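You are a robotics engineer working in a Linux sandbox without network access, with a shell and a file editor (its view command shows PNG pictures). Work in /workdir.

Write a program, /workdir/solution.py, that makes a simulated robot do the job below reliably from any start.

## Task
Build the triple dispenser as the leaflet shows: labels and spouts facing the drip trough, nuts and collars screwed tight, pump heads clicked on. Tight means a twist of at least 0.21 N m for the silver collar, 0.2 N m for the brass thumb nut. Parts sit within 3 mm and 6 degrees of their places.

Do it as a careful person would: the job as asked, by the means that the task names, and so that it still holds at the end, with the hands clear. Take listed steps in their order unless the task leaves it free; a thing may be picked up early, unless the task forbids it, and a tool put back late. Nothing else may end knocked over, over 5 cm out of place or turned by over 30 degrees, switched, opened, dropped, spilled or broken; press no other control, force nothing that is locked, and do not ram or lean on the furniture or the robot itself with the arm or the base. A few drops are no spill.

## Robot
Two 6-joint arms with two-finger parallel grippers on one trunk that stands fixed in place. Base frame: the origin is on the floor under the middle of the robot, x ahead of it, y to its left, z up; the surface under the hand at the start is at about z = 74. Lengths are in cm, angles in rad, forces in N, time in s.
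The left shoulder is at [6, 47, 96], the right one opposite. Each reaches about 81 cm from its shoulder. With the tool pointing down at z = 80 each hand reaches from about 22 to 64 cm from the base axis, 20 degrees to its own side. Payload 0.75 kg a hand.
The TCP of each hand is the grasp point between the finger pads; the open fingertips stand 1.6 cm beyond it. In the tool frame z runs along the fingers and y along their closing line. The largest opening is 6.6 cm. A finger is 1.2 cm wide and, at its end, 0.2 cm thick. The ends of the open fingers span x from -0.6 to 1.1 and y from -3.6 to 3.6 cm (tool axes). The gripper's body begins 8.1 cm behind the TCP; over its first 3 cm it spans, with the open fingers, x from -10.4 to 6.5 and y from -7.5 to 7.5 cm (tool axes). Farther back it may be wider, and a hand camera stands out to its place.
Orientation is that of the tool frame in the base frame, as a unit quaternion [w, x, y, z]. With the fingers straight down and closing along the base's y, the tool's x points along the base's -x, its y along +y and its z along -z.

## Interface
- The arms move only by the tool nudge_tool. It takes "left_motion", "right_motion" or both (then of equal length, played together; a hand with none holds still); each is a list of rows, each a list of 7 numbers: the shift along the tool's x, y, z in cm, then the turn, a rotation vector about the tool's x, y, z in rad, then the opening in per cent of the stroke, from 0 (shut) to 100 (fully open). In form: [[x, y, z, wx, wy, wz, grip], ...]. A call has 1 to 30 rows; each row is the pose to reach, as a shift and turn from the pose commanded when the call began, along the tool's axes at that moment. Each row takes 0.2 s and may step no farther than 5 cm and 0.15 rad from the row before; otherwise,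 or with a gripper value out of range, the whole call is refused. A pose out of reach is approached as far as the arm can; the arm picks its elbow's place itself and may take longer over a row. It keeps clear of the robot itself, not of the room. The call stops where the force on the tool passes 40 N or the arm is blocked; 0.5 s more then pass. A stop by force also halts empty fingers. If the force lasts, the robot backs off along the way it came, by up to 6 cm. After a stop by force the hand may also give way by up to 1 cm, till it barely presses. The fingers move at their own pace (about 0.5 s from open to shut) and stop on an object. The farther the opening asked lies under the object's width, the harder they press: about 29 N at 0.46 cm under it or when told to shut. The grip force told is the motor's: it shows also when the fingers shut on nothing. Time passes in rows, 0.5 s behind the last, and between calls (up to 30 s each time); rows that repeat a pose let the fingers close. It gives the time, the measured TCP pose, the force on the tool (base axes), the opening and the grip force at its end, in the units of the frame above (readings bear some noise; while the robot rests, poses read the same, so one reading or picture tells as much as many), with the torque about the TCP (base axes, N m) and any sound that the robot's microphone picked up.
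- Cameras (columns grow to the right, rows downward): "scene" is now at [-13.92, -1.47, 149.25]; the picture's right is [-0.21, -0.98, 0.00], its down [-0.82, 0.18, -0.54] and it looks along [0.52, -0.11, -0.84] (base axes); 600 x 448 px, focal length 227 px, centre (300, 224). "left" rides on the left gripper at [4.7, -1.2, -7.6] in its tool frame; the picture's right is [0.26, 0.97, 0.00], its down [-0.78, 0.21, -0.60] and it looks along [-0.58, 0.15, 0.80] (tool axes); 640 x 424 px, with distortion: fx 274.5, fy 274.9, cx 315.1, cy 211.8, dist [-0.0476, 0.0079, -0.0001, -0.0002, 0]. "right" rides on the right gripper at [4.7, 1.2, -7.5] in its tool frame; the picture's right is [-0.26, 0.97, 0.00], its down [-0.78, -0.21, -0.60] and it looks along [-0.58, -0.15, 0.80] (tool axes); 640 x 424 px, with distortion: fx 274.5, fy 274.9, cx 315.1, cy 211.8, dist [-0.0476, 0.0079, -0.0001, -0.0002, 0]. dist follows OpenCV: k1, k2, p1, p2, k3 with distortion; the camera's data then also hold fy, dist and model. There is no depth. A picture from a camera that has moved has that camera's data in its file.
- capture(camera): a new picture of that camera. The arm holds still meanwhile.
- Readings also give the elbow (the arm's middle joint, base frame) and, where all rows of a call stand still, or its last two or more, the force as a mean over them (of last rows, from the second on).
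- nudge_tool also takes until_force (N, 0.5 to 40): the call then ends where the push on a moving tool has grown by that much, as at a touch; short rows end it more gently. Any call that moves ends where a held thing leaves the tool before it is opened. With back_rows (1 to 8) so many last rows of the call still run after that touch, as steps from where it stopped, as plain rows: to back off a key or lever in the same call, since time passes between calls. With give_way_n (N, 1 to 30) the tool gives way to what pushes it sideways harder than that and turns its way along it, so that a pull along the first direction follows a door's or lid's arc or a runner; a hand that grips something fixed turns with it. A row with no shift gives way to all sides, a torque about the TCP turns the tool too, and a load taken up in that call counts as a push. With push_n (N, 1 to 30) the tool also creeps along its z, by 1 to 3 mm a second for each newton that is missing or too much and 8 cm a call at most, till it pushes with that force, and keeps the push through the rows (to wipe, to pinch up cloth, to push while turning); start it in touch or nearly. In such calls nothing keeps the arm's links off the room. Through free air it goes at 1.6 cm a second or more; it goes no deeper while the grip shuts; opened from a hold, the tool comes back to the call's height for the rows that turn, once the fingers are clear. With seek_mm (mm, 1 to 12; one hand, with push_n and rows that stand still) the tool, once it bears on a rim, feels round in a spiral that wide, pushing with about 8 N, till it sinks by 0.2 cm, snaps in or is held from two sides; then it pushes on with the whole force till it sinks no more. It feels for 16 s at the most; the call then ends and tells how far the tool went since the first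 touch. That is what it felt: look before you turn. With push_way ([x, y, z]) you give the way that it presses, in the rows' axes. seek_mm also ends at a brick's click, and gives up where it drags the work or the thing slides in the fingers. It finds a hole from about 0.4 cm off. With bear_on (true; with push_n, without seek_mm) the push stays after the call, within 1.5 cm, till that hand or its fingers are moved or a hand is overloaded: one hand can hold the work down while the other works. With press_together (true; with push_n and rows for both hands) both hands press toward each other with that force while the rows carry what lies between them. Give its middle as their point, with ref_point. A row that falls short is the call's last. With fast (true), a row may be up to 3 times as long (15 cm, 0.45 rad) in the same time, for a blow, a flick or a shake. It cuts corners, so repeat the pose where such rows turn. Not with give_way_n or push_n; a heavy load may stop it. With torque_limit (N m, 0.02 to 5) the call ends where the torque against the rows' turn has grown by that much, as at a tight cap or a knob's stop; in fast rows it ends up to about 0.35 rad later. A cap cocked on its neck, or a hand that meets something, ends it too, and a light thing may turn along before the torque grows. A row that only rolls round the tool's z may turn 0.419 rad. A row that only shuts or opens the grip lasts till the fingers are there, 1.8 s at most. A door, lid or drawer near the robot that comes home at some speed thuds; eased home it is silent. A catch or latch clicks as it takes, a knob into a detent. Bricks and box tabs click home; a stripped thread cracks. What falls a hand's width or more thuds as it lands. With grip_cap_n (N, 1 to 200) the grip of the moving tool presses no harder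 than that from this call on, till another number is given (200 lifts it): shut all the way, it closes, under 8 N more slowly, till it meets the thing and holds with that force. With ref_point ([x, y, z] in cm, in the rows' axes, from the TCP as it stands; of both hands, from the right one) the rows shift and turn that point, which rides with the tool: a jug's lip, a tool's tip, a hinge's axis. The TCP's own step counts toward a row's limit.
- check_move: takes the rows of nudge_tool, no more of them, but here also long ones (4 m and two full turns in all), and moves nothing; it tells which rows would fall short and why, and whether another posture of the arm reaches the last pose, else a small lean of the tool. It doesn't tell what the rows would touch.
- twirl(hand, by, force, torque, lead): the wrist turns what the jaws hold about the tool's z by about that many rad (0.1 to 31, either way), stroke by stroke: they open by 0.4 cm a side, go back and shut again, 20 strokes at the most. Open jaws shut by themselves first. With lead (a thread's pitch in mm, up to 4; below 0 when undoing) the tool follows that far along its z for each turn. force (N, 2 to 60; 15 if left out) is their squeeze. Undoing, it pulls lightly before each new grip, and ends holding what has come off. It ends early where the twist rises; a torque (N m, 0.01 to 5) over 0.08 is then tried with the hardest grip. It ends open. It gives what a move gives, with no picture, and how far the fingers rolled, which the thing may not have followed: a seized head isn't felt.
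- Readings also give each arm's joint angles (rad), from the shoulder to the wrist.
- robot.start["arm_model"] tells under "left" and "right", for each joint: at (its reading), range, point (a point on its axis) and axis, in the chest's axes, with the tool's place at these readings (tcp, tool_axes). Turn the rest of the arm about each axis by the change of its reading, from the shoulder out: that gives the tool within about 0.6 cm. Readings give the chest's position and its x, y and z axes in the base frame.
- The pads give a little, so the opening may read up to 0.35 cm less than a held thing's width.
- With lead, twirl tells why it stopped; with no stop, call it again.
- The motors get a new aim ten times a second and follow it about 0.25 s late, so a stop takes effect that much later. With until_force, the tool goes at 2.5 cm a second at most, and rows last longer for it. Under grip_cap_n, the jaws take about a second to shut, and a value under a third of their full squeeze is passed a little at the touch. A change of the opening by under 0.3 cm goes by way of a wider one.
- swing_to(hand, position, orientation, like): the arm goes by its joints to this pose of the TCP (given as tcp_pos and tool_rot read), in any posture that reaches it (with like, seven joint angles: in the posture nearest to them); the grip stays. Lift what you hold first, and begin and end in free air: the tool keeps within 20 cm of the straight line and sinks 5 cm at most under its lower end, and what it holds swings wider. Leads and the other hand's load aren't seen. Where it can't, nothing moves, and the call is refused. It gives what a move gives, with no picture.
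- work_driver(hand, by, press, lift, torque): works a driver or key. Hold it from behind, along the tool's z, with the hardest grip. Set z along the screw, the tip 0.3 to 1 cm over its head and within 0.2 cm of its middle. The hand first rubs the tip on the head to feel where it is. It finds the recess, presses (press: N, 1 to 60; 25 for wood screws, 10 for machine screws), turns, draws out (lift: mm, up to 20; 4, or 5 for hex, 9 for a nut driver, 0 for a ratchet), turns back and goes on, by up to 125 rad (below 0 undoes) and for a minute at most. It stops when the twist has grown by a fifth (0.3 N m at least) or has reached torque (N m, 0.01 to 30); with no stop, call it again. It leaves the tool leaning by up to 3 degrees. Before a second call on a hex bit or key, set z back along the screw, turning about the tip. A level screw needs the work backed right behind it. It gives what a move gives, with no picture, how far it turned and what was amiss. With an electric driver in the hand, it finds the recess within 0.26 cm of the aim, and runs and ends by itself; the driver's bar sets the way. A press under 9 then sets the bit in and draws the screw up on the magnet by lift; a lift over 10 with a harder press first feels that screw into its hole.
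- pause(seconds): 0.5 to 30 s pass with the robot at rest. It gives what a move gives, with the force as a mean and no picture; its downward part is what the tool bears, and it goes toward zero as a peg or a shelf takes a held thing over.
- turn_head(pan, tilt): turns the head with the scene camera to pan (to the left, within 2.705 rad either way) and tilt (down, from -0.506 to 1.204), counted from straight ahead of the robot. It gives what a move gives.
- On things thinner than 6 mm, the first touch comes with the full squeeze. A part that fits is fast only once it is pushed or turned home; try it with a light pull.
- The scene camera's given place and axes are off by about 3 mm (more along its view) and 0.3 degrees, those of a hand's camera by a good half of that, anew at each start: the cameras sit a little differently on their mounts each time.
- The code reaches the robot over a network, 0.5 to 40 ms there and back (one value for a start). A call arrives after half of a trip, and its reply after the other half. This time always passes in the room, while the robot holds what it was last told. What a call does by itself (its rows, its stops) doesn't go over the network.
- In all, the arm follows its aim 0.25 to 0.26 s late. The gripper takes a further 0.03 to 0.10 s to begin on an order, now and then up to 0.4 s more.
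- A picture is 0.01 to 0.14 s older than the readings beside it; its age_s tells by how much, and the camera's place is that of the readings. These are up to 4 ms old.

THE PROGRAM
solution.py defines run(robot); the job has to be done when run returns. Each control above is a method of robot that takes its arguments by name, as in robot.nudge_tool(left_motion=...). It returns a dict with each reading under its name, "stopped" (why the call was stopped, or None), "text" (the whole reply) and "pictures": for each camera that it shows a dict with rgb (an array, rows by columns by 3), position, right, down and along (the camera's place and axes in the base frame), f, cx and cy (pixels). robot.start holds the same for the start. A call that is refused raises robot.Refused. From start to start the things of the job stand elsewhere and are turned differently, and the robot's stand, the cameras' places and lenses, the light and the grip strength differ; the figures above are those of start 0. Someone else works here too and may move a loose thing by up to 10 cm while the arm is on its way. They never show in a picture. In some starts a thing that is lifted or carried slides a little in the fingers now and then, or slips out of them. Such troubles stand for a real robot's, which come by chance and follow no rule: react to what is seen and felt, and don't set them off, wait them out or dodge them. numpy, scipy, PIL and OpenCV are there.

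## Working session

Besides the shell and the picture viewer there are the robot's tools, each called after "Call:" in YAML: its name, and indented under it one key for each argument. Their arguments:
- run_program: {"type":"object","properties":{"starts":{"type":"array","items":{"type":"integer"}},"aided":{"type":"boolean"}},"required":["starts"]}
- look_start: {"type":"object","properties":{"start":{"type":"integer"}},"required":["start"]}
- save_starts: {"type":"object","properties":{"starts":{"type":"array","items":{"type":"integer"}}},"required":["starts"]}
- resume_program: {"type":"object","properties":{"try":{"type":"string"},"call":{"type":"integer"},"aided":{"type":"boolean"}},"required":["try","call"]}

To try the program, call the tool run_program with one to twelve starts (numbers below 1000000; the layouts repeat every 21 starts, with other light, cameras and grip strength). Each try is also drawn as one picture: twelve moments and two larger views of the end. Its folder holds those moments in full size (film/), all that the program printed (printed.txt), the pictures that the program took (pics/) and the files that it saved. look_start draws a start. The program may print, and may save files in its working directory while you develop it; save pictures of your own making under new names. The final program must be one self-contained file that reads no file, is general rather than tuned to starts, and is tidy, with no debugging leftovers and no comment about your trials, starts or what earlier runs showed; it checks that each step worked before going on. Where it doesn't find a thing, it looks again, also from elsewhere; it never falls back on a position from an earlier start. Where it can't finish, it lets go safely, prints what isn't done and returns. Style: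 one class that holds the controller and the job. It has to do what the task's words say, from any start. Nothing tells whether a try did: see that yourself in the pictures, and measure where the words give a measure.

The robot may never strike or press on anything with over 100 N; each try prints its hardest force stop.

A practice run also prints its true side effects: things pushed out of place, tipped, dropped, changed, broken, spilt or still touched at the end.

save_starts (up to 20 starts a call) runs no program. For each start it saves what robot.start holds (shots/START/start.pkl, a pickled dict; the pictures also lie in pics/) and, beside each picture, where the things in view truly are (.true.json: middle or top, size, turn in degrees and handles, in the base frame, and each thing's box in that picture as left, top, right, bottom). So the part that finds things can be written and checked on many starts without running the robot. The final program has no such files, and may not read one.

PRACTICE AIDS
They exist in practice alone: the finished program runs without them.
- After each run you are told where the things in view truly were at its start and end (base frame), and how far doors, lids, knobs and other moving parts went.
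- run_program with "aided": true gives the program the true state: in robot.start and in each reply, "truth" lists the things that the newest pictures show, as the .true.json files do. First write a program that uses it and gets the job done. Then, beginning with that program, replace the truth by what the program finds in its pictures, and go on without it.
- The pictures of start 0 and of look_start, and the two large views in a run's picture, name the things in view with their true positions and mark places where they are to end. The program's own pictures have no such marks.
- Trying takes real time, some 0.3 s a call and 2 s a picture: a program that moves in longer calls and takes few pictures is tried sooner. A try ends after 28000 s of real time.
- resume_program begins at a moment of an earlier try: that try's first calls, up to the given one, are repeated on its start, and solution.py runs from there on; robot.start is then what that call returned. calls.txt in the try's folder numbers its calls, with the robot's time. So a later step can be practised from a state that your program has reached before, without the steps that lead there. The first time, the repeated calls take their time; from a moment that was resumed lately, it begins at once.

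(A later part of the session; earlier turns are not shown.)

```bash
cd /workdir && cat src/d_view.py src/e_kin.py
```

```text
# ------------------------------------------------------------------ pictures

FAINT = 0.012
BINS = 12


def ramp(value, low, high):
    return np.clip((value - low) / (high - low), 0, 1)


def painted(paint, tint):
    """How well tints (log red/green, log green/blue, log green, each less the table's) fit a paint."""
    red, yellow, light = tint[..., 0], tint[..., 1], tint[..., 2]
    hue = red / np.maximum(yellow, 0.05)
    grey = ramp(yellow, -0.015, -0.045) * ramp(np.abs(red), 0.18, 0.12)
    return {
        "black": lambda: ramp(light, -0.55, -0.9) * ramp(np.abs(red), 0.2, 0.12) * ramp(yellow, 0.25, 0.15),
        "steel": lambda: grey * ramp(light, -1.15, -0.85),
        "white": lambda: grey * ramp(light, -0.9, -0.5),
        "brass": lambda: ramp(yellow, 0.15, 0.35) * ramp(hue, 0.5, 0.38) * ramp(red, 0.0, 0.04),
        "wood": lambda: ramp(yellow, 0.1, 0.25) * ramp(hue, 0.25, 0.36) * ramp(hue, 0.8, 0.62),
        "brown": lambda: ramp(red, 0.12, 0.25) * ramp(hue, 0.5, 0.65),
        "green": lambda: ramp(red, -0.1, -0.2) * ramp(yellow, -0.03, 0.03),
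        "table": lambda: ramp(np.abs(yellow), 0.05, 0.025) * ramp(np.abs(red), 0.05, 0.025) * ramp(light, -0.9, -0.6),
    }[paint]()


class View:
    """A picture with its lens, its pose, its colour gradients and the readings it was taken at."""

    def __init__(self, picture, camera="scene", reading=None):
        self.camera, self.reading = camera, reading
        self.rgb = picture["rgb"]
        self.size = self.rgb.shape[1::-1]
        self.focal = np.array([picture["f"], picture.get("fy", picture["f"])])
        self.centre = np.array([picture["cx"], picture["cy"]])
        self.dist = np.array(picture.get("dist", np.zeros(5)), float)
        u, _, vt = np.linalg.svd(np.c_[picture["right"], picture["down"], picture["along"]])
        self.T = self.given = pose(picture["position"], u @ vt)
        self.smooth = cv2.GaussianBlur(self.rgb.astype(np.float32), (0, 0), 0.7)
        self.gx = cv2.Sobel(self.smooth, cv2.CV_32F, 1, 0, ksize=3, scale=1 / 8)
        self.gy = cv2.Sobel(self.smooth, cv2.CV_32F, 0, 1, ksize=3, scale=1 / 8)
        self.level = cv2.GaussianBlur(mean_of(self.smooth), (0, 0), 1.5) + 25
        self.free = np.zeros(self.rgb.shape[:2], np.uint8)
        self.free[3:-3, 3:-3] = 1

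    @cached_property
    def tint(self):
        """Each pixel's colour against that of the table."""
        log = np.log(self.smooth + 4)
        tint = np.dstack([log[..., 0] - log[..., 1], log[..., 1] - log[..., 2], log[..., 1]])
        coarse = np.argwhere(self.free[::8, ::8])[:, ::-1] * 8
        spot = self.on_level(coarse, TABLE)
        on_table = (spot[:, 0] > 24) & (spot[:, 0] < 70) & (np.abs(spot[:, 1]) < 56) & (self.rays(coarse)[:, 2] < 0)
        samples = self.sample(tint, coarse[on_table] if on_table.sum() > 30 else coarse)
        cream = samples[(np.abs(samples[:, 0] - 0.04) < 0.1) & (samples[:, 1] > 0.03) & (samples[:, 1] < 0.26)]
        cream = cream if len(cream) > 10 else samples
        return tint - np.median(cream[cream[:, 2] >= np.median(cream[:, 2]) - 0.1], 0)

    @cached_property
    def ridges(self):
        """Edge contrast from 0 to 255 at each pixel, for each direction of the edge's normal."""
        xx, xy, yy = (mean_of(a * b) / self.level ** 2 for a, b in
                      ((self.gx, self.gx), (self.gx, self.gy), (self.gy, self.gy)))
        across = [cv2.sqrt(np.abs(xx * float(np.cos(a) ** 2) + xy * float(np.sin(2 * a)) + yy * float(np.sin(a) ** 2)))
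                  for a in np.arange(BINS) * np.pi / BINS]
        strength = [np.maximum(across[k] - 1.2 * across[k - BINS // 2], 0) for k in range(BINS)]
        return np.array([(255 * s / (s + 2 * FAINT)).astype(np.uint8) * self.free for s in strength])

    def pixels(self, local):
        """Pixels of points given in the camera's frame."""
        flat = local[:, :2] / np.maximum(local[:, 2:], 0.3)
        r2 = np.minimum(flat[:, :1] ** 2 + flat[:, 1:] ** 2, 4.0)
        return self.centre + self.focal * flat * (1 + self.dist[0] * r2 + self.dist[1] * r2 * r2)

    def project(self, points):
        return self.pixels(apply(inv(self.T), np.atleast_2d(points)))

    def rays(self, pixels):
        """Directions through pixels, in the base frame."""
        bent = (np.atleast_2d(pixels) - self.centre) / self.focal
        flat = bent
        for _ in range(5):
            r2 = (flat ** 2).sum(1, keepdims=True)
            flat = bent / (1 + self.dist[0] * r2 + self.dist[1] * r2 * r2)
        return np.c_[flat, np.ones(len(flat))] @ self.T[:3, :3].T

    def on_level(self, pixels, z):
        rays = self.rays(pixels)
        return self.T[:3, 3] + rays * ((z - self.T[2, 3]) / rays[:, 2:])

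    def shows(self, pixels):
        col, row = np.round(pixels).astype(int).T
        inside = (col >= 0) & (col < self.size[0]) & (row >= 0) & (row < self.size[1])
        return inside & (self.free[np.clip(row, 0, self.size[1] - 1), np.clip(col, 0, self.size[0] - 1)] > 0)

    def cover(self, image, points, value, rim=0):
        """Paints the hull of the points into an image of the picture's size."""
        local = apply(inv(self.T), points)
        if (local[:, 2] > 0.3).sum() > 2:
            hull = cv2.convexHull(np.clip(self.pixels(local), -3000, 3000).round().astype(np.int32))
            cv2.fillConvexPoly(image, hull, value)
            if rim:
                cv2.polylines(image, [hull], True, value, 2 * rim)

    @staticmethod
    def sample(image, pixels):
        grid = np.ascontiguousarray(pixels, np.float32).reshape(len(pixels), -1, 2)
        out = cv2.remap(image, grid, None, cv2.INTER_LINEAR, borderMode=cv2.BORDER_CONSTANT)
        return out.reshape(pixels.shape[:-1] + image.shape[2:])

    def nearest_edges(self, pixels, normals, reach):
        """For each pixel the offset of the likeliest edge along its normal, and how clear it is (0 to 1)."""
        offsets = np.arange(-np.ceil(reach) - 1, np.ceil(reach) + 1.1, 0.5 if reach < 4 else 1.0)
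        line = pixels[:, None] + offsets[:, None] * normals[:, None]
        side = np.c_[-normals[:, 1], normals[:, 0]][:, None] * 1.2
        gx, gy = (sum(self.sample(image, line + k * side) for k in (-1, 0, 1)) / 3 for image in (self.gx, self.gy))
        nx, ny = normals.T.astype(np.float32)[:, :, None, None]
        across, along = np.sqrt(mean_of((gx * nx + gy * ny) ** 2)), np.sqrt(mean_of((gy * nx - gx * ny) ** 2))
        left, mid, right = across[:, :-2], across[:, 1:-1], across[:, 2:]
        peak = (mid >= left) & (mid > right) & (self.sample(self.free, line[:, 1:-1]) > 0)
        strength = np.maximum(mid - 1.2 * along[:, 1:-1], 0) / (self.sample(self.level, line[:, 1:-1]) + 1)
        clear = strength ** 2 / (strength ** 2 + FAINT ** 2)
        merit = peak * clear * strength ** 0.25 * np.exp(-0.5 * (offsets[1:-1] / (0.6 * reach)) ** 2)
        best = merit.argmax(1)
        rows = np.arange(len(pixels))
        a, b, c = left[rows, best], mid[rows, best], right[rows, best]
        fine = 0.5 * (a - c) / np.minimum(a - 2 * b + c, -1e-6) * (offsets[1] - offsets[0])
        return offsets[1:-1][best] + np.clip(fine, -1, 1), (peak * clear)[rows, best]


def mean_of(colours):
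    return (colours[..., 0] + colours[..., 1] + colours[..., 2]) / 3


def outline(view, shape, T, blockers=()):
    """The edge points of a shape at pose T that the view shows: points, pixels, normals, weights."""
    eye = view.T[:3, 3]
    local_eye = apply(inv(T), eye)
    local, tangents, weights = shape.edges(local_eye)
    points = apply(T, local)
    seen = apply(inv(view.T), points)
    pixels = view.pixels(seen)
    ahead = view.pixels(seen + 0.02 * tangents @ (view.T[:3, :3].T @ T[:3, :3]).T) - pixels
    length = np.hypot(*ahead.T)
    keep = np.flatnonzero((seen[:, 2] > 1) & view.shows(pixels) & (length > 1e-4))
    if len(shape.solids) and len(keep):
        keep = keep[~shape.hides(local_eye, local[keep])]
    for other, at in blockers:
        if len(keep):
            back = inv(at)
            keep = keep[~other.hides(apply(back, eye), apply(back, points[keep]), -0.05)]
    normals = np.c_[-ahead[keep, 1], ahead[keep, 0]] / length[keep, None]
    slant = np.minimum(1, length[keep] * seen[keep, 2] / (0.02 * view.focal[0]) * 1.5)
    return points[keep], pixels[keep], normals, weights[keep] * slant


def pull(view, points, normals, pivot):
    """How far edge points move along their normals for a step of their body about a pivot."""
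    seen = apply(inv(view.T), points)
    scale = normals * view.focal / seen[:, 2:]
    force = np.c_[scale, -(scale * seen[:, :2]).sum(1) / seen[:, 2]] @ view.T[:3, :3].T
    return np.c_[force, np.cross(points - pivot, force)]


def match(view, edges, steps, pivot):
    """Tries every sum of one multiple of each (step, count) on an outline.

    Gives the edge contrast at the best of them, and that step about the pivot.
    """
    points, pixels, normals, weights = edges
    if weights.sum() < 4:
        return 0.0, np.zeros(6)
    some = np.searchsorted(np.cumsum(weights), (np.arange(96) + 0.5) / 96 * weights.sum())
    points, pixels, normals = points[some], pixels[some], normals[some]
    tries = np.stack(np.meshgrid(*(np.arange(-n, n + 1) for _, n in steps)), -1).reshape(-1, len(steps))
    moves = np.array([view.project(points + s[:3] + np.cross(s[3:], points - pivot)) - pixels for s, _ in steps], np.float32)
    col, row = (np.clip(tries.astype(np.float32) @ moves[..., k] + (pixels[:, k] + 0.5).astype(np.float32),
                        0, view.size[k] - 1).astype(np.int32) for k in (0, 1))
    bins = np.round(np.arctan2(normals[:, 1], normals[:, 0]) / np.pi * BINS).astype(np.int32) % BINS
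    spots = row * view.size[0] + col
    contrast = view.ridges.ravel()[spots + bins * view.free.size].sum(1) / 255
    score = contrast / np.maximum(view.free.ravel()[spots].sum(1), 0.75 * len(some))
    best = (score * (1 - 0.04 * ((tries / [max(n, 1) for _, n in steps]) ** 2).sum(1))).argmax()
    return float(score[best]), tries[best] @ np.array([s for s, _ in steps])


def slide(view, kind, T, span, twist, edges):
    """Score and pose of a thing with these edges that may have moved by span and turned by twist on its level."""
    cell = max(1.3 * norm(T[:3, 3] - view.T[:3, 3]) / view.focal[0], span / 18)
    size = np.abs(kind.shape.corners[..., :2]).max() if kind.alike or T[2, 2] < 0.9 else 0
    turns = min(int(np.ceil(twist * size / cell)), 5)
    axes = np.eye(6)
    steps = [(axes[0] * cell, int(np.ceil(span / cell))), (axes[1] * cell, int(np.ceil(span / cell))),
             (axes[5] * twist / max(turns, 1), turns)]
    score, step = match(view, edges, steps, T[:3, 3])
    return score, stepped(T, step)


# ------------------------------------------------------------------ arm geometry

UPPER, FORE, HAND, CRANK = 30.59, 30.0, 19.97, 0.196
SHOULDER = {"left": np.array([6.0, 47.0, 96.0]), "right": np.array([6.0, -47.0, 96.0])}


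def other(hand):
    return "left" if hand == "right" else "right"


def side_of(hand):
    return 1 if hand == "left" else -1


def joints_of(hand, readings):
    """The six joint angles, with the left arm's counted like the right arm's."""
    q = np.delete(np.asarray(readings, float), 2)
    return q * (-1, 1, 1, -1, 1, -1) if hand == "left" else q


def tool_at(hand, q):
    base, fore = turn((0, 0, q[0])), turn((0, q[1] + q[2], 0))
    rot = base @ fore @ turn((0, 0, q[3])) @ turn((0, q[4], 0)) @ turn((0, 0, q[5]))
    wrist = base @ (UPPER * turn((0, q[1] + CRANK, 0))[:, 2] + FORE * fore[:, 2])
    return pose(SHOULDER[hand] + wrist + HAND * rot[:, 2], rot)


def wrist_of(T):
    return T[:3, 3] - HAND * T[:3, 2]


def within_reach(hand, T):
    """T, drawn toward the shoulder as far as needed."""
    span = wrist_of(T) - SHOULDER[hand]
    return shifted(T, span * min(60.35 / norm(span) - 1, 0))


def joints_for(hand, T):
    """Joint angles that put the tool at T, elbow up; None where it is out of reach."""
    wrist = wrist_of(T) - SHOULDER[hand]
    span = norm(wrist)
    if not 12 < span < UPPER + FORE:
        return None
    bend = np.arccos((span ** 2 - UPPER ** 2 - FORE ** 2) / (2 * UPPER * FORE))
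    upper = np.arccos(wrist[2] / span) - np.arctan2(FORE * np.sin(bend), UPPER + FORE * np.cos(bend))
    base = np.arctan2(wrist[1], wrist[0])
    rest = (turn((0, 0, base)) @ turn((0, upper + bend, 0))).T @ T[:3, :3]
    return np.array([base, upper - CRANK, bend + CRANK, np.arctan2(rest[1, 2], rest[0, 2]),
                     np.arccos(np.clip(rest[2, 2], -1, 1)), np.arctan2(rest[2, 1], -rest[2, 0])])


LOWEST = np.array([-2.95, -1.7, 0.3, -2.0, 0.2, -2.95])
HIGHEST = np.array([2.95, 1.215, 3.0, 2.0, 2.15, 2.95])


def posture(hand, T):
    """Joint angles for T that keep clear of the joints' ends and of a straight wrist, else None."""
    q = joints_for(hand, T)
    return q if q is not None and (q > LOWEST).all() and (q < HIGHEST).all() else None


def jacobian(hand, q, point=None):
    """The step of the tool, about a point on it, for each joint's turn."""
    base = turn((0, 0, q[0]))
    fore = base @ turn((0, q[1] + q[2], 0))
    tool = tool_at(hand, q)
    elbow = SHOULDER[hand] + UPPER * (base @ turn((0, q[1] + CRANK, 0)))[:, 2]
    wrist = elbow + FORE * fore[:, 2]
    axes = np.array([UP, base[:, 1], base[:, 1], fore[:, 2], fore @ turn((0, 0, q[3]))[:, 1], tool[:3, 2]])
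    pivots = np.array([SHOULDER[hand], SHOULDER[hand], elbow, wrist, wrist, wrist])
    return np.vstack([np.cross(axes, (tool[:3, 3] if point is None else point) - pivots).T, axes.T])


def lag_of(q):
    """How far each command has to lead its joint: the steady part, and the part due to friction."""
    upper, fore, tool = np.sin([q[1] + CRANK, q[1] + q[2], q[1] + q[2] + q[4]])
    steady = np.array([0, 35 - 17 * upper - 45 * fore - 3 * tool, 18 - 28 * fore, 0, 1, 0])
    friction = np.array([2.0, max(6, 8 * upper + 11 * fore + 2 * tool - 1), 8, 2, 2.5, 2.5])
    return steady / 1000, friction / 1000
```

```bash
cd /workdir && cat src/f_world.py src/g_find.py
```

```text
# ------------------------------------------------------------------ the gripper's shape

def finger_hulls(width):
    """Blade and knuckle of both fingers as hulls of points, in the tool's frame."""
    blade = [(x, y, 1.58 - d) for d in (0, 4.5) for x in (-0.17 - 0.357 * d, 0.8 + 0.205 * d)
             for y in (0.098 * d, 0.24 + 0.424 * d)]
    side = [(1.8 + 0.97 * np.cos(a), -4.52 + 0.97 * np.sin(a)) for a in np.arange(12) * np.pi / 6]
    knuckle = [(x, y, z) for x, z in side + [(-1.78, -2.9), (-2.5, -5.5), (1.42, -7.2)] for y in (0.58, 2.75)]
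    return [(np.array(hull) + (0, width / 2, 0)) * (1, sign, 1) for hull in (blade, knuckle) for sign in (1, -1)]


def finger_edges(width):
    shape = Shape()
    for sign in (1, -1):
        y = width / 2
        shape.line((-0.237, sign * (y + 0.02), 1.375), (-1.237, sign * (y + 0.294), -1.425), pitch=0.2)
        shape.line((0.843, sign * (y + 0.324), 1.375), (1.253, sign * (y + 1.172), -0.625), pitch=0.15)
        shape.line((0, sign * y, 1.575), (0.65, sign * y, 1.575), pitch=0.08)
    return shape


GRIPPER = Shape().filler(-3, 3, -8.5, 8.5, -11.5, -6.5).filler(-11.8, 7.2, -3.2, 3.2, -15, -7).round(0, 0, 4.5, -24, -11)
FINGERS = Shape().filler(-2.5, 2.8, -6.1, 6.1, -7, -2).filler(-1.5, 1.5, -4.8, 4.8, -2, TIP)
SWEPT = Shape().round(0, 0, 11, -24, -7).round(0, 0, 5.5, -7, TIP)
LINK = Shape().round(0, 0, 5.5, -5, 35)


class Reading:
    """What one arm's motors tell."""

    def __init__(self, hand, reply):
        w, x, y, z = reply[hand + "_tool_rot"]
        self.pose = pose(reply[hand + "_tcp_pos"], Rotation.from_quat([x, y, z, w]).as_matrix())
        coarse, fine = joints_of(hand, reply[hand + "_joint angles"]), joints_for(hand, self.pose)
        self.joints = fine if fine is not None and np.abs(fine - coarse).max() < 0.1 else coarse
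        self.width = reply[hand + "_grip_width"]
        self.force = np.array(reply[hand + "_ft_force"], float)


# ------------------------------------------------------------------ where things are

HANDS = ("left", "right")
JOINT_ERROR = np.array([0.03, 0.025, 0.03, 0.05, 0.04, 0.045])
OTHER_ERROR = np.r_[[0.2] * 3, [0.005] * 3, [0.005] * 9, [0.00012] * 9]
DRIFT = np.r_[[0.07] * 3, [0.003] * 3]
STANDING = (0.5, 0.5, 0.01, 0.001, 0.001, 0.05)
SEATED = (0.08, 0.08, 0.03, 0.004, 0.004, 0.015)


class Part:
    """A thing, at a pose on its parent: the table (None), another part, or a hand's name."""

    def __init__(self, kind, slot):
        self.kind, self.name, self.shape, self.slot = kind, kind.name, kind.shape, slot
        self.parent, self.local = None, np.eye(4)
        self.faces = np.zeros(4)
        self.fitted, self.grip = False, None


def carry(rot, origin, pivot):
    """Takes a step along the axes rot about origin to the base's axes and another pivot."""
    out = np.zeros((6, 6))
    out[:3, :3] = out[3:, 3:] = rot
    out[:3, 3:] = np.cross(rot.T, pivot - origin).T
    return out


class World:
    """A Kalman filter over the parts' poses, the cameras' mounts and the errors of the arms' readings."""

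    def __init__(self):
        self.parts, self.readings, self.table, self.steps = [], {}, None, {}
        self.mean, self.cov = np.zeros(0), np.zeros((0, 0))
        self.error = {hand: self.new_slot(np.r_[JOINT_ERROR, OTHER_ERROR, DRIFT]) for hand in HANDS}
        for hand, slot in self.error.items():
            shift = jacobian(hand, joints_for(hand, pose((42, 0.45 * SHOULDER[hand][1], 90), DOWN)))[:3]
            joints = slice(slot.start, slot.start + 6)
            self.cov[joints, joints] = np.linalg.inv(np.diag(JOINT_ERROR ** -2) + shift.T @ shift / 0.5 ** 2)
        self.mount = {hand: self.new_slot([0.15] * 3 + [0.003] * 3) for hand in HANDS}
        self.mount["scene"] = self.new_slot([0.3, 0.3, 0.5] + [0.005] * 3)

    def new_slot(self, spread):
        start = len(self.mean)
        self.mean = np.r_[self.mean, np.zeros(len(spread))]
        self.cov = np.pad(self.cov, (0, len(spread)))
        self.cov[start:, start:] = np.diag(np.square(spread))
        return slice(start, len(self.mean))

    def add(self, kind, T, parent=None, spread=STANDING):
        part = Part(kind, self.new_slot(np.zeros(6)))
        self.parts.append(part)
        self.put(part, T, parent, spread)
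        return part

    def from_edge(self, spots):
        """How far spots (x, y) lie inside the table's edge."""
        middle = self.table.mean(0)
        halves = (self.table[1:3] - self.table[:2]) / 2
        return np.minimum(*(norm(half) - np.abs((spots - middle) @ half) / norm(half) for half in halves))

    def named(self, name):
        return [part for part in self.parts if part.name == name]

    def family(self, part):
        """The part and all that rides on it."""
        return [part] + [kin for child in self.parts if child.parent is part for kin in self.family(child)]

    def put(self, part, T, parent=None, spread=STANDING):
        """Forgets where a part was; it is now at the base pose T, riding on parent."""
        part.parent, part.local = parent, inv(self.frame(parent)) @ T
        self.mean[part.slot] = 0
        self.cov[part.slot, :] = self.cov[:, part.slot] = 0
        self.loosen(part, spread)

    def loosen(self, part, spread, about=None):
        """Allows for a move of the part along and about the axes of a pose (else the base's axes at the part)."""
        here, rot = self.place(part)[:3, 3], self.frame(part.parent)[:3, :3]
        about = pose(here) if about is None else about
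        mix = carry(rot.T, 0 * here, 0 * here) @ carry(about[:3, :3], about[:3, 3], here) * spread
        self.cov[part.slot, part.slot] += mix @ mix.T

    def note(self, hand, reading):
        """Takes an arm's new reading; the part of its error that is bound to the posture fades."""
        if hand in self.readings:
            moved = gap(self.readings[hand].pose, reading.pose)
            kept = np.exp(-norm(moved[:3]) / 30 - norm(moved[3:]) / 1.5)
            drift = slice(self.error[hand].stop - 6, self.error[hand].stop)
            self.mean[drift] *= kept
            self.cov[drift, :] *= kept
            self.cov[:, drift] *= kept
            self.cov[drift, drift] += np.diag((1 - kept ** 2) * DRIFT ** 2)
        self.readings[hand] = reading

    @staticmethod
    def error_basis(hand, T):
        """The tool's step for each error of the arm other than its joints' offsets."""
        away = T[:3, 3] - (42, 0.45 * SHOULDER[hand][1], 85)
        return np.hstack([np.eye(6), np.kron(np.eye(6), away), np.eye(6)])

    def misread(self, hand, T, joints):
        """The step from a pose as read, at these joints, to the true one."""
        error = self.mean[self.error[hand]]
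        key = hand, T.tobytes(), error.tobytes()
        if key not in self.steps:
            if len(self.steps) > 200:
                self.steps.clear()
            self.steps[key] = gap(tool_at(hand, joints), tool_at(hand, joints + error[:6])) + self.error_basis(hand, T) @ error[6:]
        return self.steps[key]

    def tool(self, hand):
        """The tool's true pose."""
        now = self.readings[hand]
        return stepped(now.pose, self.misread(hand, now.pose, now.joints))

    def load(self, hand):
        return next((part for part in self.parts if part.parent == hand), None)

    def arm(self, hand):
        """Shapes and poses of an arm's fingers, gripper, forearm, upper arm and load."""
        q, tool, part = self.readings[hand].joints, self.tool(hand), self.load(hand)
        upper = pose(SHOULDER[hand], turn((0, 0, q[0])) @ turn((0, q[1] + CRANK, 0)))
        fore = upper @ pose(UPPER * UP, turn((0, q[2] - CRANK, 0)))
        return [(FINGERS, tool), (GRIPPER, tool), (LINK, fore), (LINK, upper)] + ([(part.shape, self.place(part))] if part else [])

    def as_read(self, hand, T):
        """What the arm will read when the tool truly is at T."""
        error = self.mean[self.error[hand]]
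        joints = joints_for(hand, within_reach(hand, stepped(T, -self.error_basis(hand, T) @ error[6:])))
        return tool_at(hand, joints - error[:6])

    def frame(self, parent):
        if parent is None:
            return np.eye(4)
        return self.tool(parent) if parent in HANDS else self.place(parent)

    def place(self, part):
        """The part's pose in the base frame."""
        return self.frame(part.parent) @ stepped(part.local, self.mean[part.slot])

    def sway(self, body, pivot):
        """The step of a part or tool about a pivot for each change of the filter's state."""
        out = np.zeros((6, len(self.mean)))
        while isinstance(body, Part):
            out[:, body.slot] = carry(self.frame(body.parent)[:3, :3], self.place(body)[:3, 3], pivot)
            body = body.parent
        if body is not None:
            now = self.readings[body]
            slopes = np.hstack([jacobian(body, now.joints), self.error_basis(body, now.pose)])
            out[:, self.error[body]] = carry(np.eye(3), now.pose[:3, 3], pivot) @ slopes
        return out

    def aim(self, view):
        """Gives the view its true pose; returns the camera's step for each change of the state."""
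        slot = self.mount[view.camera]
        if view.camera == "scene":
            view.T, rot, out = stepped(view.given, self.mean[slot]), np.eye(3), self.sway(None, None)
        else:
            if self.readings[view.camera] is not view.reading:
                self.note(view.camera, view.reading)
            tool = self.tool(view.camera)
            view.T, rot = tool @ stepped(inv(view.reading.pose) @ view.given, self.mean[slot]), tool[:3, :3]
            out = self.sway(view.camera, view.T[:3, 3])
        out[:, slot] = carry(rot, np.zeros(3), np.zeros(3))
        return out

    def view(self, picture, camera):
        """The picture as a view, with the arms masked."""
        view = View(picture, camera, self.readings.get(camera))
        self.aim(view)
        for hand in HANDS:
            now = self.readings[hand]
            if hand == camera:
                for hull in finger_hulls(now.width):
                    view.cover(view.free, apply(self.tool(hand), hull), 0, 3)
            else:
                for hull in finger_hulls(now.width):
                    view.cover(view.free, apply(self.tool(hand), hull * (1.1, 1.05, 1) + (0, 0, 0.2)), 0, 1)
                for shape, T in self.arm(hand)[1:4]:
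                    for corners in shape.corners:
                        view.cover(view.free, apply(T, corners), 0)
        return view

    def blockers(self, view, part=None, T=None, shape=None):
        """The other parts that may hide some of a part, or of a shape at T."""
        def cone(shape, T):
            corners = apply(T, shape.corners.reshape(-1, 3)) - view.T[:3, 3]
            rays = corners / np.linalg.norm(corners, axis=1, keepdims=True)
            middle = rays.mean(0) / norm(rays.mean(0))
            return middle, np.arccos(np.clip((rays @ middle).min(), -1, 1))

        way, width = cone(shape or part.shape, self.place(part) if T is None else T)
        others = [(other.shape, self.place(other)) for other in self.parts if other is not part]
        cones = [cone(*other) for other in others]
        return [other for other, (axis, half) in zip(others, cones) if way @ axis > np.cos(min(width + half, 3))]

    def learn_mount(self, picture, hand):
        """Finds how the camera sits on the gripper from the edges of the open fingers."""
        view = View(picture, hand, self.readings[hand])
        given, step = inv(view.reading.pose) @ view.given, np.zeros(6)
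        prior = np.diag(np.r_[[0.15] * 3, [0.003] * 3] ** -2)
        for reach in (14, 10, 7, 4, 3, 2):
            view.T = stepped(given, step)
            points, pixels, normals, weights = outline(view, finger_edges(view.reading.width), np.eye(4))
            offsets, clear = view.nearest_edges(pixels, normals, reach)
            sides = np.array([view.sample(view.level, pixels + (offsets + k)[:, None] * normals) for k in (-3, 3)])
            weights = 0.3 * clear * (sides.max(0) > 1.4 * sides.min(0)) / (1 + (offsets / (0.5 * reach)) ** 2) ** 2
            slope = -pull(view, points, normals, view.T[:3, 3])
            known = slope.T @ (slope * weights[:, None]) + prior
            step = step + np.linalg.solve(known, slope.T @ (weights * offsets) - prior @ step)
        slot = self.mount[hand]
        self.mean[slot], self.cov[slot, slot] = step, np.linalg.inv(known)

    def register(self, view, parts, span=0.05):
        """Hints for parts that all seem shifted because the camera is turned by up to span."""
        self.aim(view)
        eye, step = view.T[:3, 3], np.zeros(6)
        for cell, count in ((0.007, int(span / 0.007)), (0.0035, 3)):
            edges = {part: outline(view, part.shape, stepped(self.place(part), step, eye)) for part in parts}
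            parts = [part for part in parts if edges[part][3].sum() > 5]
            if not parts:
                return []
            turns = [(np.r_[0, 0, 0, axis * cell * gain], count // fewer)
                     for axis, gain, fewer in zip(view.T[:3, :3].T, (1, 1, 2), (1, 1, 3))]
            score, more = match(view, [np.concatenate(e) for e in zip(*(edges[part] for part in parts))], turns, eye)
            step = step + more
        return [(part, stepped(self.place(part), step, eye)) for part in parts] if score > 0.3 else []

    def observe(self, view, parts, hints=()):
        """Fits the edges of the parts to the view; hints are (part, pose at which it seems to be).

        Gives for each part in view the share of its edges that were found and their weight.
        """
        camera = self.aim(view)
        start = self.mean.copy()
        if hints:
            terms = []
            for part, seems in hints:
                T = self.place(part)
                points, _, normals, weights = outline(view, part.shape, seems)
                slope = pull(view, points, normals, view.T[:3, 3])
                offsets = slope @ carry(np.eye(3), T[:3, 3], view.T[:3, 3]) @ gap(T, seems)
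                terms.append((self.sway(part, view.T[:3, 3]) - camera, slope, offsets, weights * 20 / (weights.sum() + 20)))
            self.weigh(terms, start)
        edges, found, terms = {}, {}, []
        for turn_no, limit in enumerate((6, 4, 3, 2, 1.6)):
            camera, eye, terms = self.aim(view), view.T[:3, 3], []
            for part in parts:
                T = self.place(part)
                if turn_no in (0, 2):
                    points, _, normals, weights = outline(view, part.shape, T)
                    if weights.sum() >= 3:
                        points, _, normals, weights = outline(view, part.shape, T, self.blockers(view, part))
                    some = slice(None, None, 1 + len(points) // 250)
                    edges[part] = apply(inv(T), points[some]), normals[some], weights[some] * some.step
                local, normals, weights = edges[part]
                if weights.sum() < 3:
                    continue
                points = apply(T, local)
                slope, sway = pull(view, points, normals, eye), self.sway(part, eye) - camera
                scale = view.focal[0] / norm(points.mean(0) - eye)
                doubt = np.sqrt(np.median(((slope @ (sway @ self.cov @ sway.T)) * slope).sum(1)))
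                reach = float(np.clip(2.5 * doubt, 1.6, limit * max(1, scale / 16)))
                offsets, clear = view.nearest_edges(view.project(points), normals, reach)
                good = weights * clear / (1 + (offsets / (0.55 * reach)) ** 2) ** 2
                found[part] = good.sum() / weights.sum(), weights.sum()
                if found[part][0] > (0.1 if turn_no < 3 else 0.25):
                    noise = 0.35 ** 2 + (0.015 * scale) ** 2
                    terms.append((sway, slope, offsets, good / noise * 25 / (good.sum() + 25)))
            gain = self.weigh(terms, start)
        if terms:
            self.cov = self.cov - gain
            self.cov = (self.cov + self.cov.T) / 2
        for part in self.parts:
            part.local = stepped(part.local, self.mean[part.slot])
            self.mean[part.slot] = 0
        self.aim(view)
        return found

    def read_labels(self, view):
        """Gathers for each side of each bottle how much it looks like the label, against the plain band under it."""
        self.aim(view)
        across, up = (axis.ravel() for axis in np.meshgrid(np.linspace(-1.3, 1.3, 5), (1.0, 1.7, 3.6, 4.4, 5.2, 6.0, 6.8)))
        for part in self.parts:
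            if part.name not in BOTTLES:
                continue
            for side, T in enumerate(spins(self.place(part), 4)):
                points = apply(T, np.c_[across, np.full(across.size, -2.62), up])
                way = view.T[:3, 3] - points.mean(0)
                facing = -T[:3, 1] @ way / norm(way)
                shown = view.shows(view.project(points)) & (apply(inv(view.T), points)[:, 2] > 2)
                if facing < 0.2 or not shown.any():
                    continue
                for shape, at in self.blockers(view, part):
                    shown &= ~shape.hides(apply(inv(at), view.T[:3, 3]), apply(inv(at), points), -0.2)
                blue = view.sample(view.tint, view.project(points)) @ (0, -1, 1)
                patch, band = blue[shown & (up > 2)], blue[shown & (up < 2)]
                if len(patch) > 7 and len(band) > 2:
                    lighter = np.median(patch) - np.median(band)
                    label = -0.15 - lighter if part.kind.paint == "white" else lighter - 0.42
                    part.faces[side] += np.clip(label / 0.25, -1, 1) * min(facing * shown.mean() * view.focal[0] / norm(way) / 2, 1)

    def weigh(self, terms, start):
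        """One step of the filter from the state start; gives what it would take off the covariance."""
        if not terms:
            self.mean = start.copy()
            return None
        sway = np.vstack([term[0] for term in terms])
        known = block_diag(*(slope.T @ (slope * weights[:, None]) for _, slope, _, weights in terms))
        push = np.concatenate([slope.T @ (weights * offsets) for _, slope, offsets, weights in terms])
        spread = self.cov @ sway.T
        gain = np.linalg.solve((np.eye(len(known)) + known @ sway @ spread).T, spread.T).T
        self.mean = start + gain @ (push + known @ sway @ (self.mean - start))
        return gain @ known @ spread.T


# ------------------------------------------------------------------ finding things

CELL = 0.35
SURE = {"conditioner": 0.08, "head": 0.26, "nut": 0.25, "trough": 0.25, "bar": 0.27, "grid": 0.2, "collar": 0.19}
WHOLE_TABLE = (16, 84, -66, 66)


def table_outline(view):
    """The corners of the table top, from a view of all of it."""
    image = (painted("table", view.tint) > 0.5).astype(np.uint8) * view.free
    count, labels = cv2.connectedComponents(cv2.morphologyEx(image, cv2.MORPH_OPEN, np.ones((3, 3))))
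    top = labels == 1 + np.bincount(labels.ravel(), minlength=count + 1)[1:].argmax()
    spots = view.on_level(np.argwhere(top)[::3, ::-1], TABLE)[:, :2]
    return cv2.boxPoints(cv2.minAreaRect(spots.astype(np.float32)))


def stencil(kind, rest, level):
    """The cut through a resting shape at a level, less a band around it, on the search grid."""
    half = int((np.linalg.norm(apply(rest, kind.shape.corners)[..., :2], axis=-1).max() + 1.5) / CELL)
    x, y = np.meshgrid(*[np.arange(-half, half + 1) * CELL] * 2, indexing="ij")
    inside = kind.shape.distance(apply(inv(rest), np.c_[x.ravel(), y.ravel(), np.full(x.size, level)])).reshape(x.shape) < 0.03
    away = ndimage.distance_transform_edt(~inside) * CELL
    band = (away > 0.4) & (away < 1.3)
    return (inside / max(inside.sum(), 1) - band / band.sum()).astype(np.float32)


class Search:
    """Looks for kinds of things in several views at once, leaving out what is known."""

    def __init__(self, world, views, area=WHOLE_TABLE, without=()):
        self.world, self.views = world, views
        self.x, self.y = np.meshgrid(np.arange(area[0], area[1], CELL), np.arange(area[2], area[3], CELL), indexing="ij")
        self.roofs = [np.zeros(view.free.shape, np.float32) for view in views]
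        self.known = []
        self.inside = world.from_edge(np.stack([self.x, self.y], -1))
        for part in world.parts:
            if part not in without:
                self.leave_out(part.shape, world.place(part))

    def leave_out(self, shape, T):
        self.known.append((shape, T))
        for view, roof in zip(self.views, self.roofs):
            own = np.zeros_like(roof)
            for corners in sorted(apply(T, shape.corners), key=lambda c: c[:, 2].max()):
                view.cover(own, corners, float(corners[:, 2].max()), 1)
            np.maximum(roof, own, out=roof)

    def paint_map(self, paint, level):
        """How much of a paint the views show at each cell of a level over the table."""
        size = self.x.shape[::-1]
        few = [cv2.resize(axis, (size[0] // 8 + 2, size[1] // 8 + 2), interpolation=cv2.INTER_LINEAR) for axis in (self.x, self.y)]
        cells = np.c_[few[0].ravel(), few[1].ravel(), np.full(few[0].size, TABLE + level)]
        total, weight = np.zeros(self.x.shape, np.float32), np.float32(0.05)
        for view, roof in zip(self.views, self.roofs):
            local = apply(inv(view.T), cells)
            sharp = np.minimum(view.focal[0] / np.maximum(local[:, 2], 1) / 8, 1.5) * (local[:, 2] > 2)
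            pixels, sharp = (cv2.resize(values.astype(np.float32).reshape(few[0].shape + (-1,)), size)
                             for values in (view.pixels(local), sharp))
            clear = sharp * view.sample(view.free, pixels) * (view.sample(roof, pixels) < TABLE + level - 0.6)
            total, weight = total + clear * painted(paint, view.sample(view.tint, pixels)), weight + clear
        return (total / weight * (self.inside > 0.5)).astype(np.float32)

    def candidates(self, kind, rest, levels, count):
        """The likeliest poses by colour alone, and the step between the turns that were tried."""
        maps = [self.paint_map(kind.paint, level) for level in levels]
        stencils = [stencil(kind, rest, level) for level in levels]
        first, last = kind.turns if rest[2, 2] > 0.9 else (0, 2 * np.pi)
        step = np.clip(3.5 / (len(stencils[0]) * CELL), 0.1, 0.26)
        best, yaws = np.full(self.x.shape, -1, np.float32), np.zeros(self.x.shape)
        for yaw in np.arange(first, last + 0.01, step):
            score = 0
            for image, cut in zip(maps, stencils):
                spin = cv2.getRotationMatrix2D((len(cut) // 2,) * 2, np.degrees(yaw), 1)
                score = score + cv2.filter2D(image, -1, cv2.warpAffine(cut, spin, cut.shape), borderType=cv2.BORDER_CONSTANT)
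            yaws[score > best] = yaw
            best = np.maximum(best, score)
        best = best / len(levels) * (self.inside > 1.2)
        peaks = np.argwhere((best == ndimage.maximum_filter(best, 9)) & (best > 0.08))
        peaks = sorted(map(tuple, peaks), key=lambda p: -best[p])[:count]
        return [(best[p], standing(self.x[p], self.y[p], yaws[p]) @ rest) for p in peaks], step

    def confirm(self, kind, T, twist):
        """The edge contrast that the best views show for a thing near T, and where they show it."""
        seen = [outline(view, kind.shape, T)[3].sum() * view.focal[0] / norm(T[:3, 3] - view.T[:3, 3]) for view in self.views]
        scores, steps, weights = [], [], []
        for k in np.argsort(seen)[::-1][:4]:
            view = self.views[k]
            if seen[k] > 0.2 * max(seen):
                edges = outline(view, kind.shape, T, self.known)
                score, at = slide(view, kind, T, 1.0, twist, edges)
                scores.append(score)
                steps.append(gap(T, at))
                weights.append(edges[3].sum() * view.focal[0] / norm(T[:3, 3] - view.T[:3, 3]) + 1e-6)
        if not scores:
            return 0.0, T
        return np.average(scores, weights=weights), stepped(T, np.average(steps, 0, weights * (np.array(scores) + 0.01) ** 4))

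    def find(self, kind, count=1, rest=None, levels=None):
        """Likely (score, pose) of a kind, best first; a score over 1 is that of a thing that is there."""
        rest = np.eye(4) if rest is None else rest
        candidates, step = self.candidates(kind, rest, levels or kind.levels, count + 3)
        scored = []
        for colour, T in candidates:
            if colour < 0.35 * candidates[min(count, len(candidates)) - 1][0]:
                continue
            ways = [stepped(T, np.r_[0, 0, 0, 0, 0, np.radians(yaw)]) for yaw in kind.doubts]
            edge, T = max((self.confirm(kind, way, step) for way in ways), key=lambda c: c[0])
            scored.append((np.sqrt(colour) * edge ** 2 / SURE.get(kind.name, 0.17), T))
        chosen = []
        for entry in sorted(scored, key=lambda c: -c[0]):
            if all(norm(gap(entry[1], other[1])[:3]) > 2.0 for other in chosen):
                chosen.append(entry)
        return chosen
```

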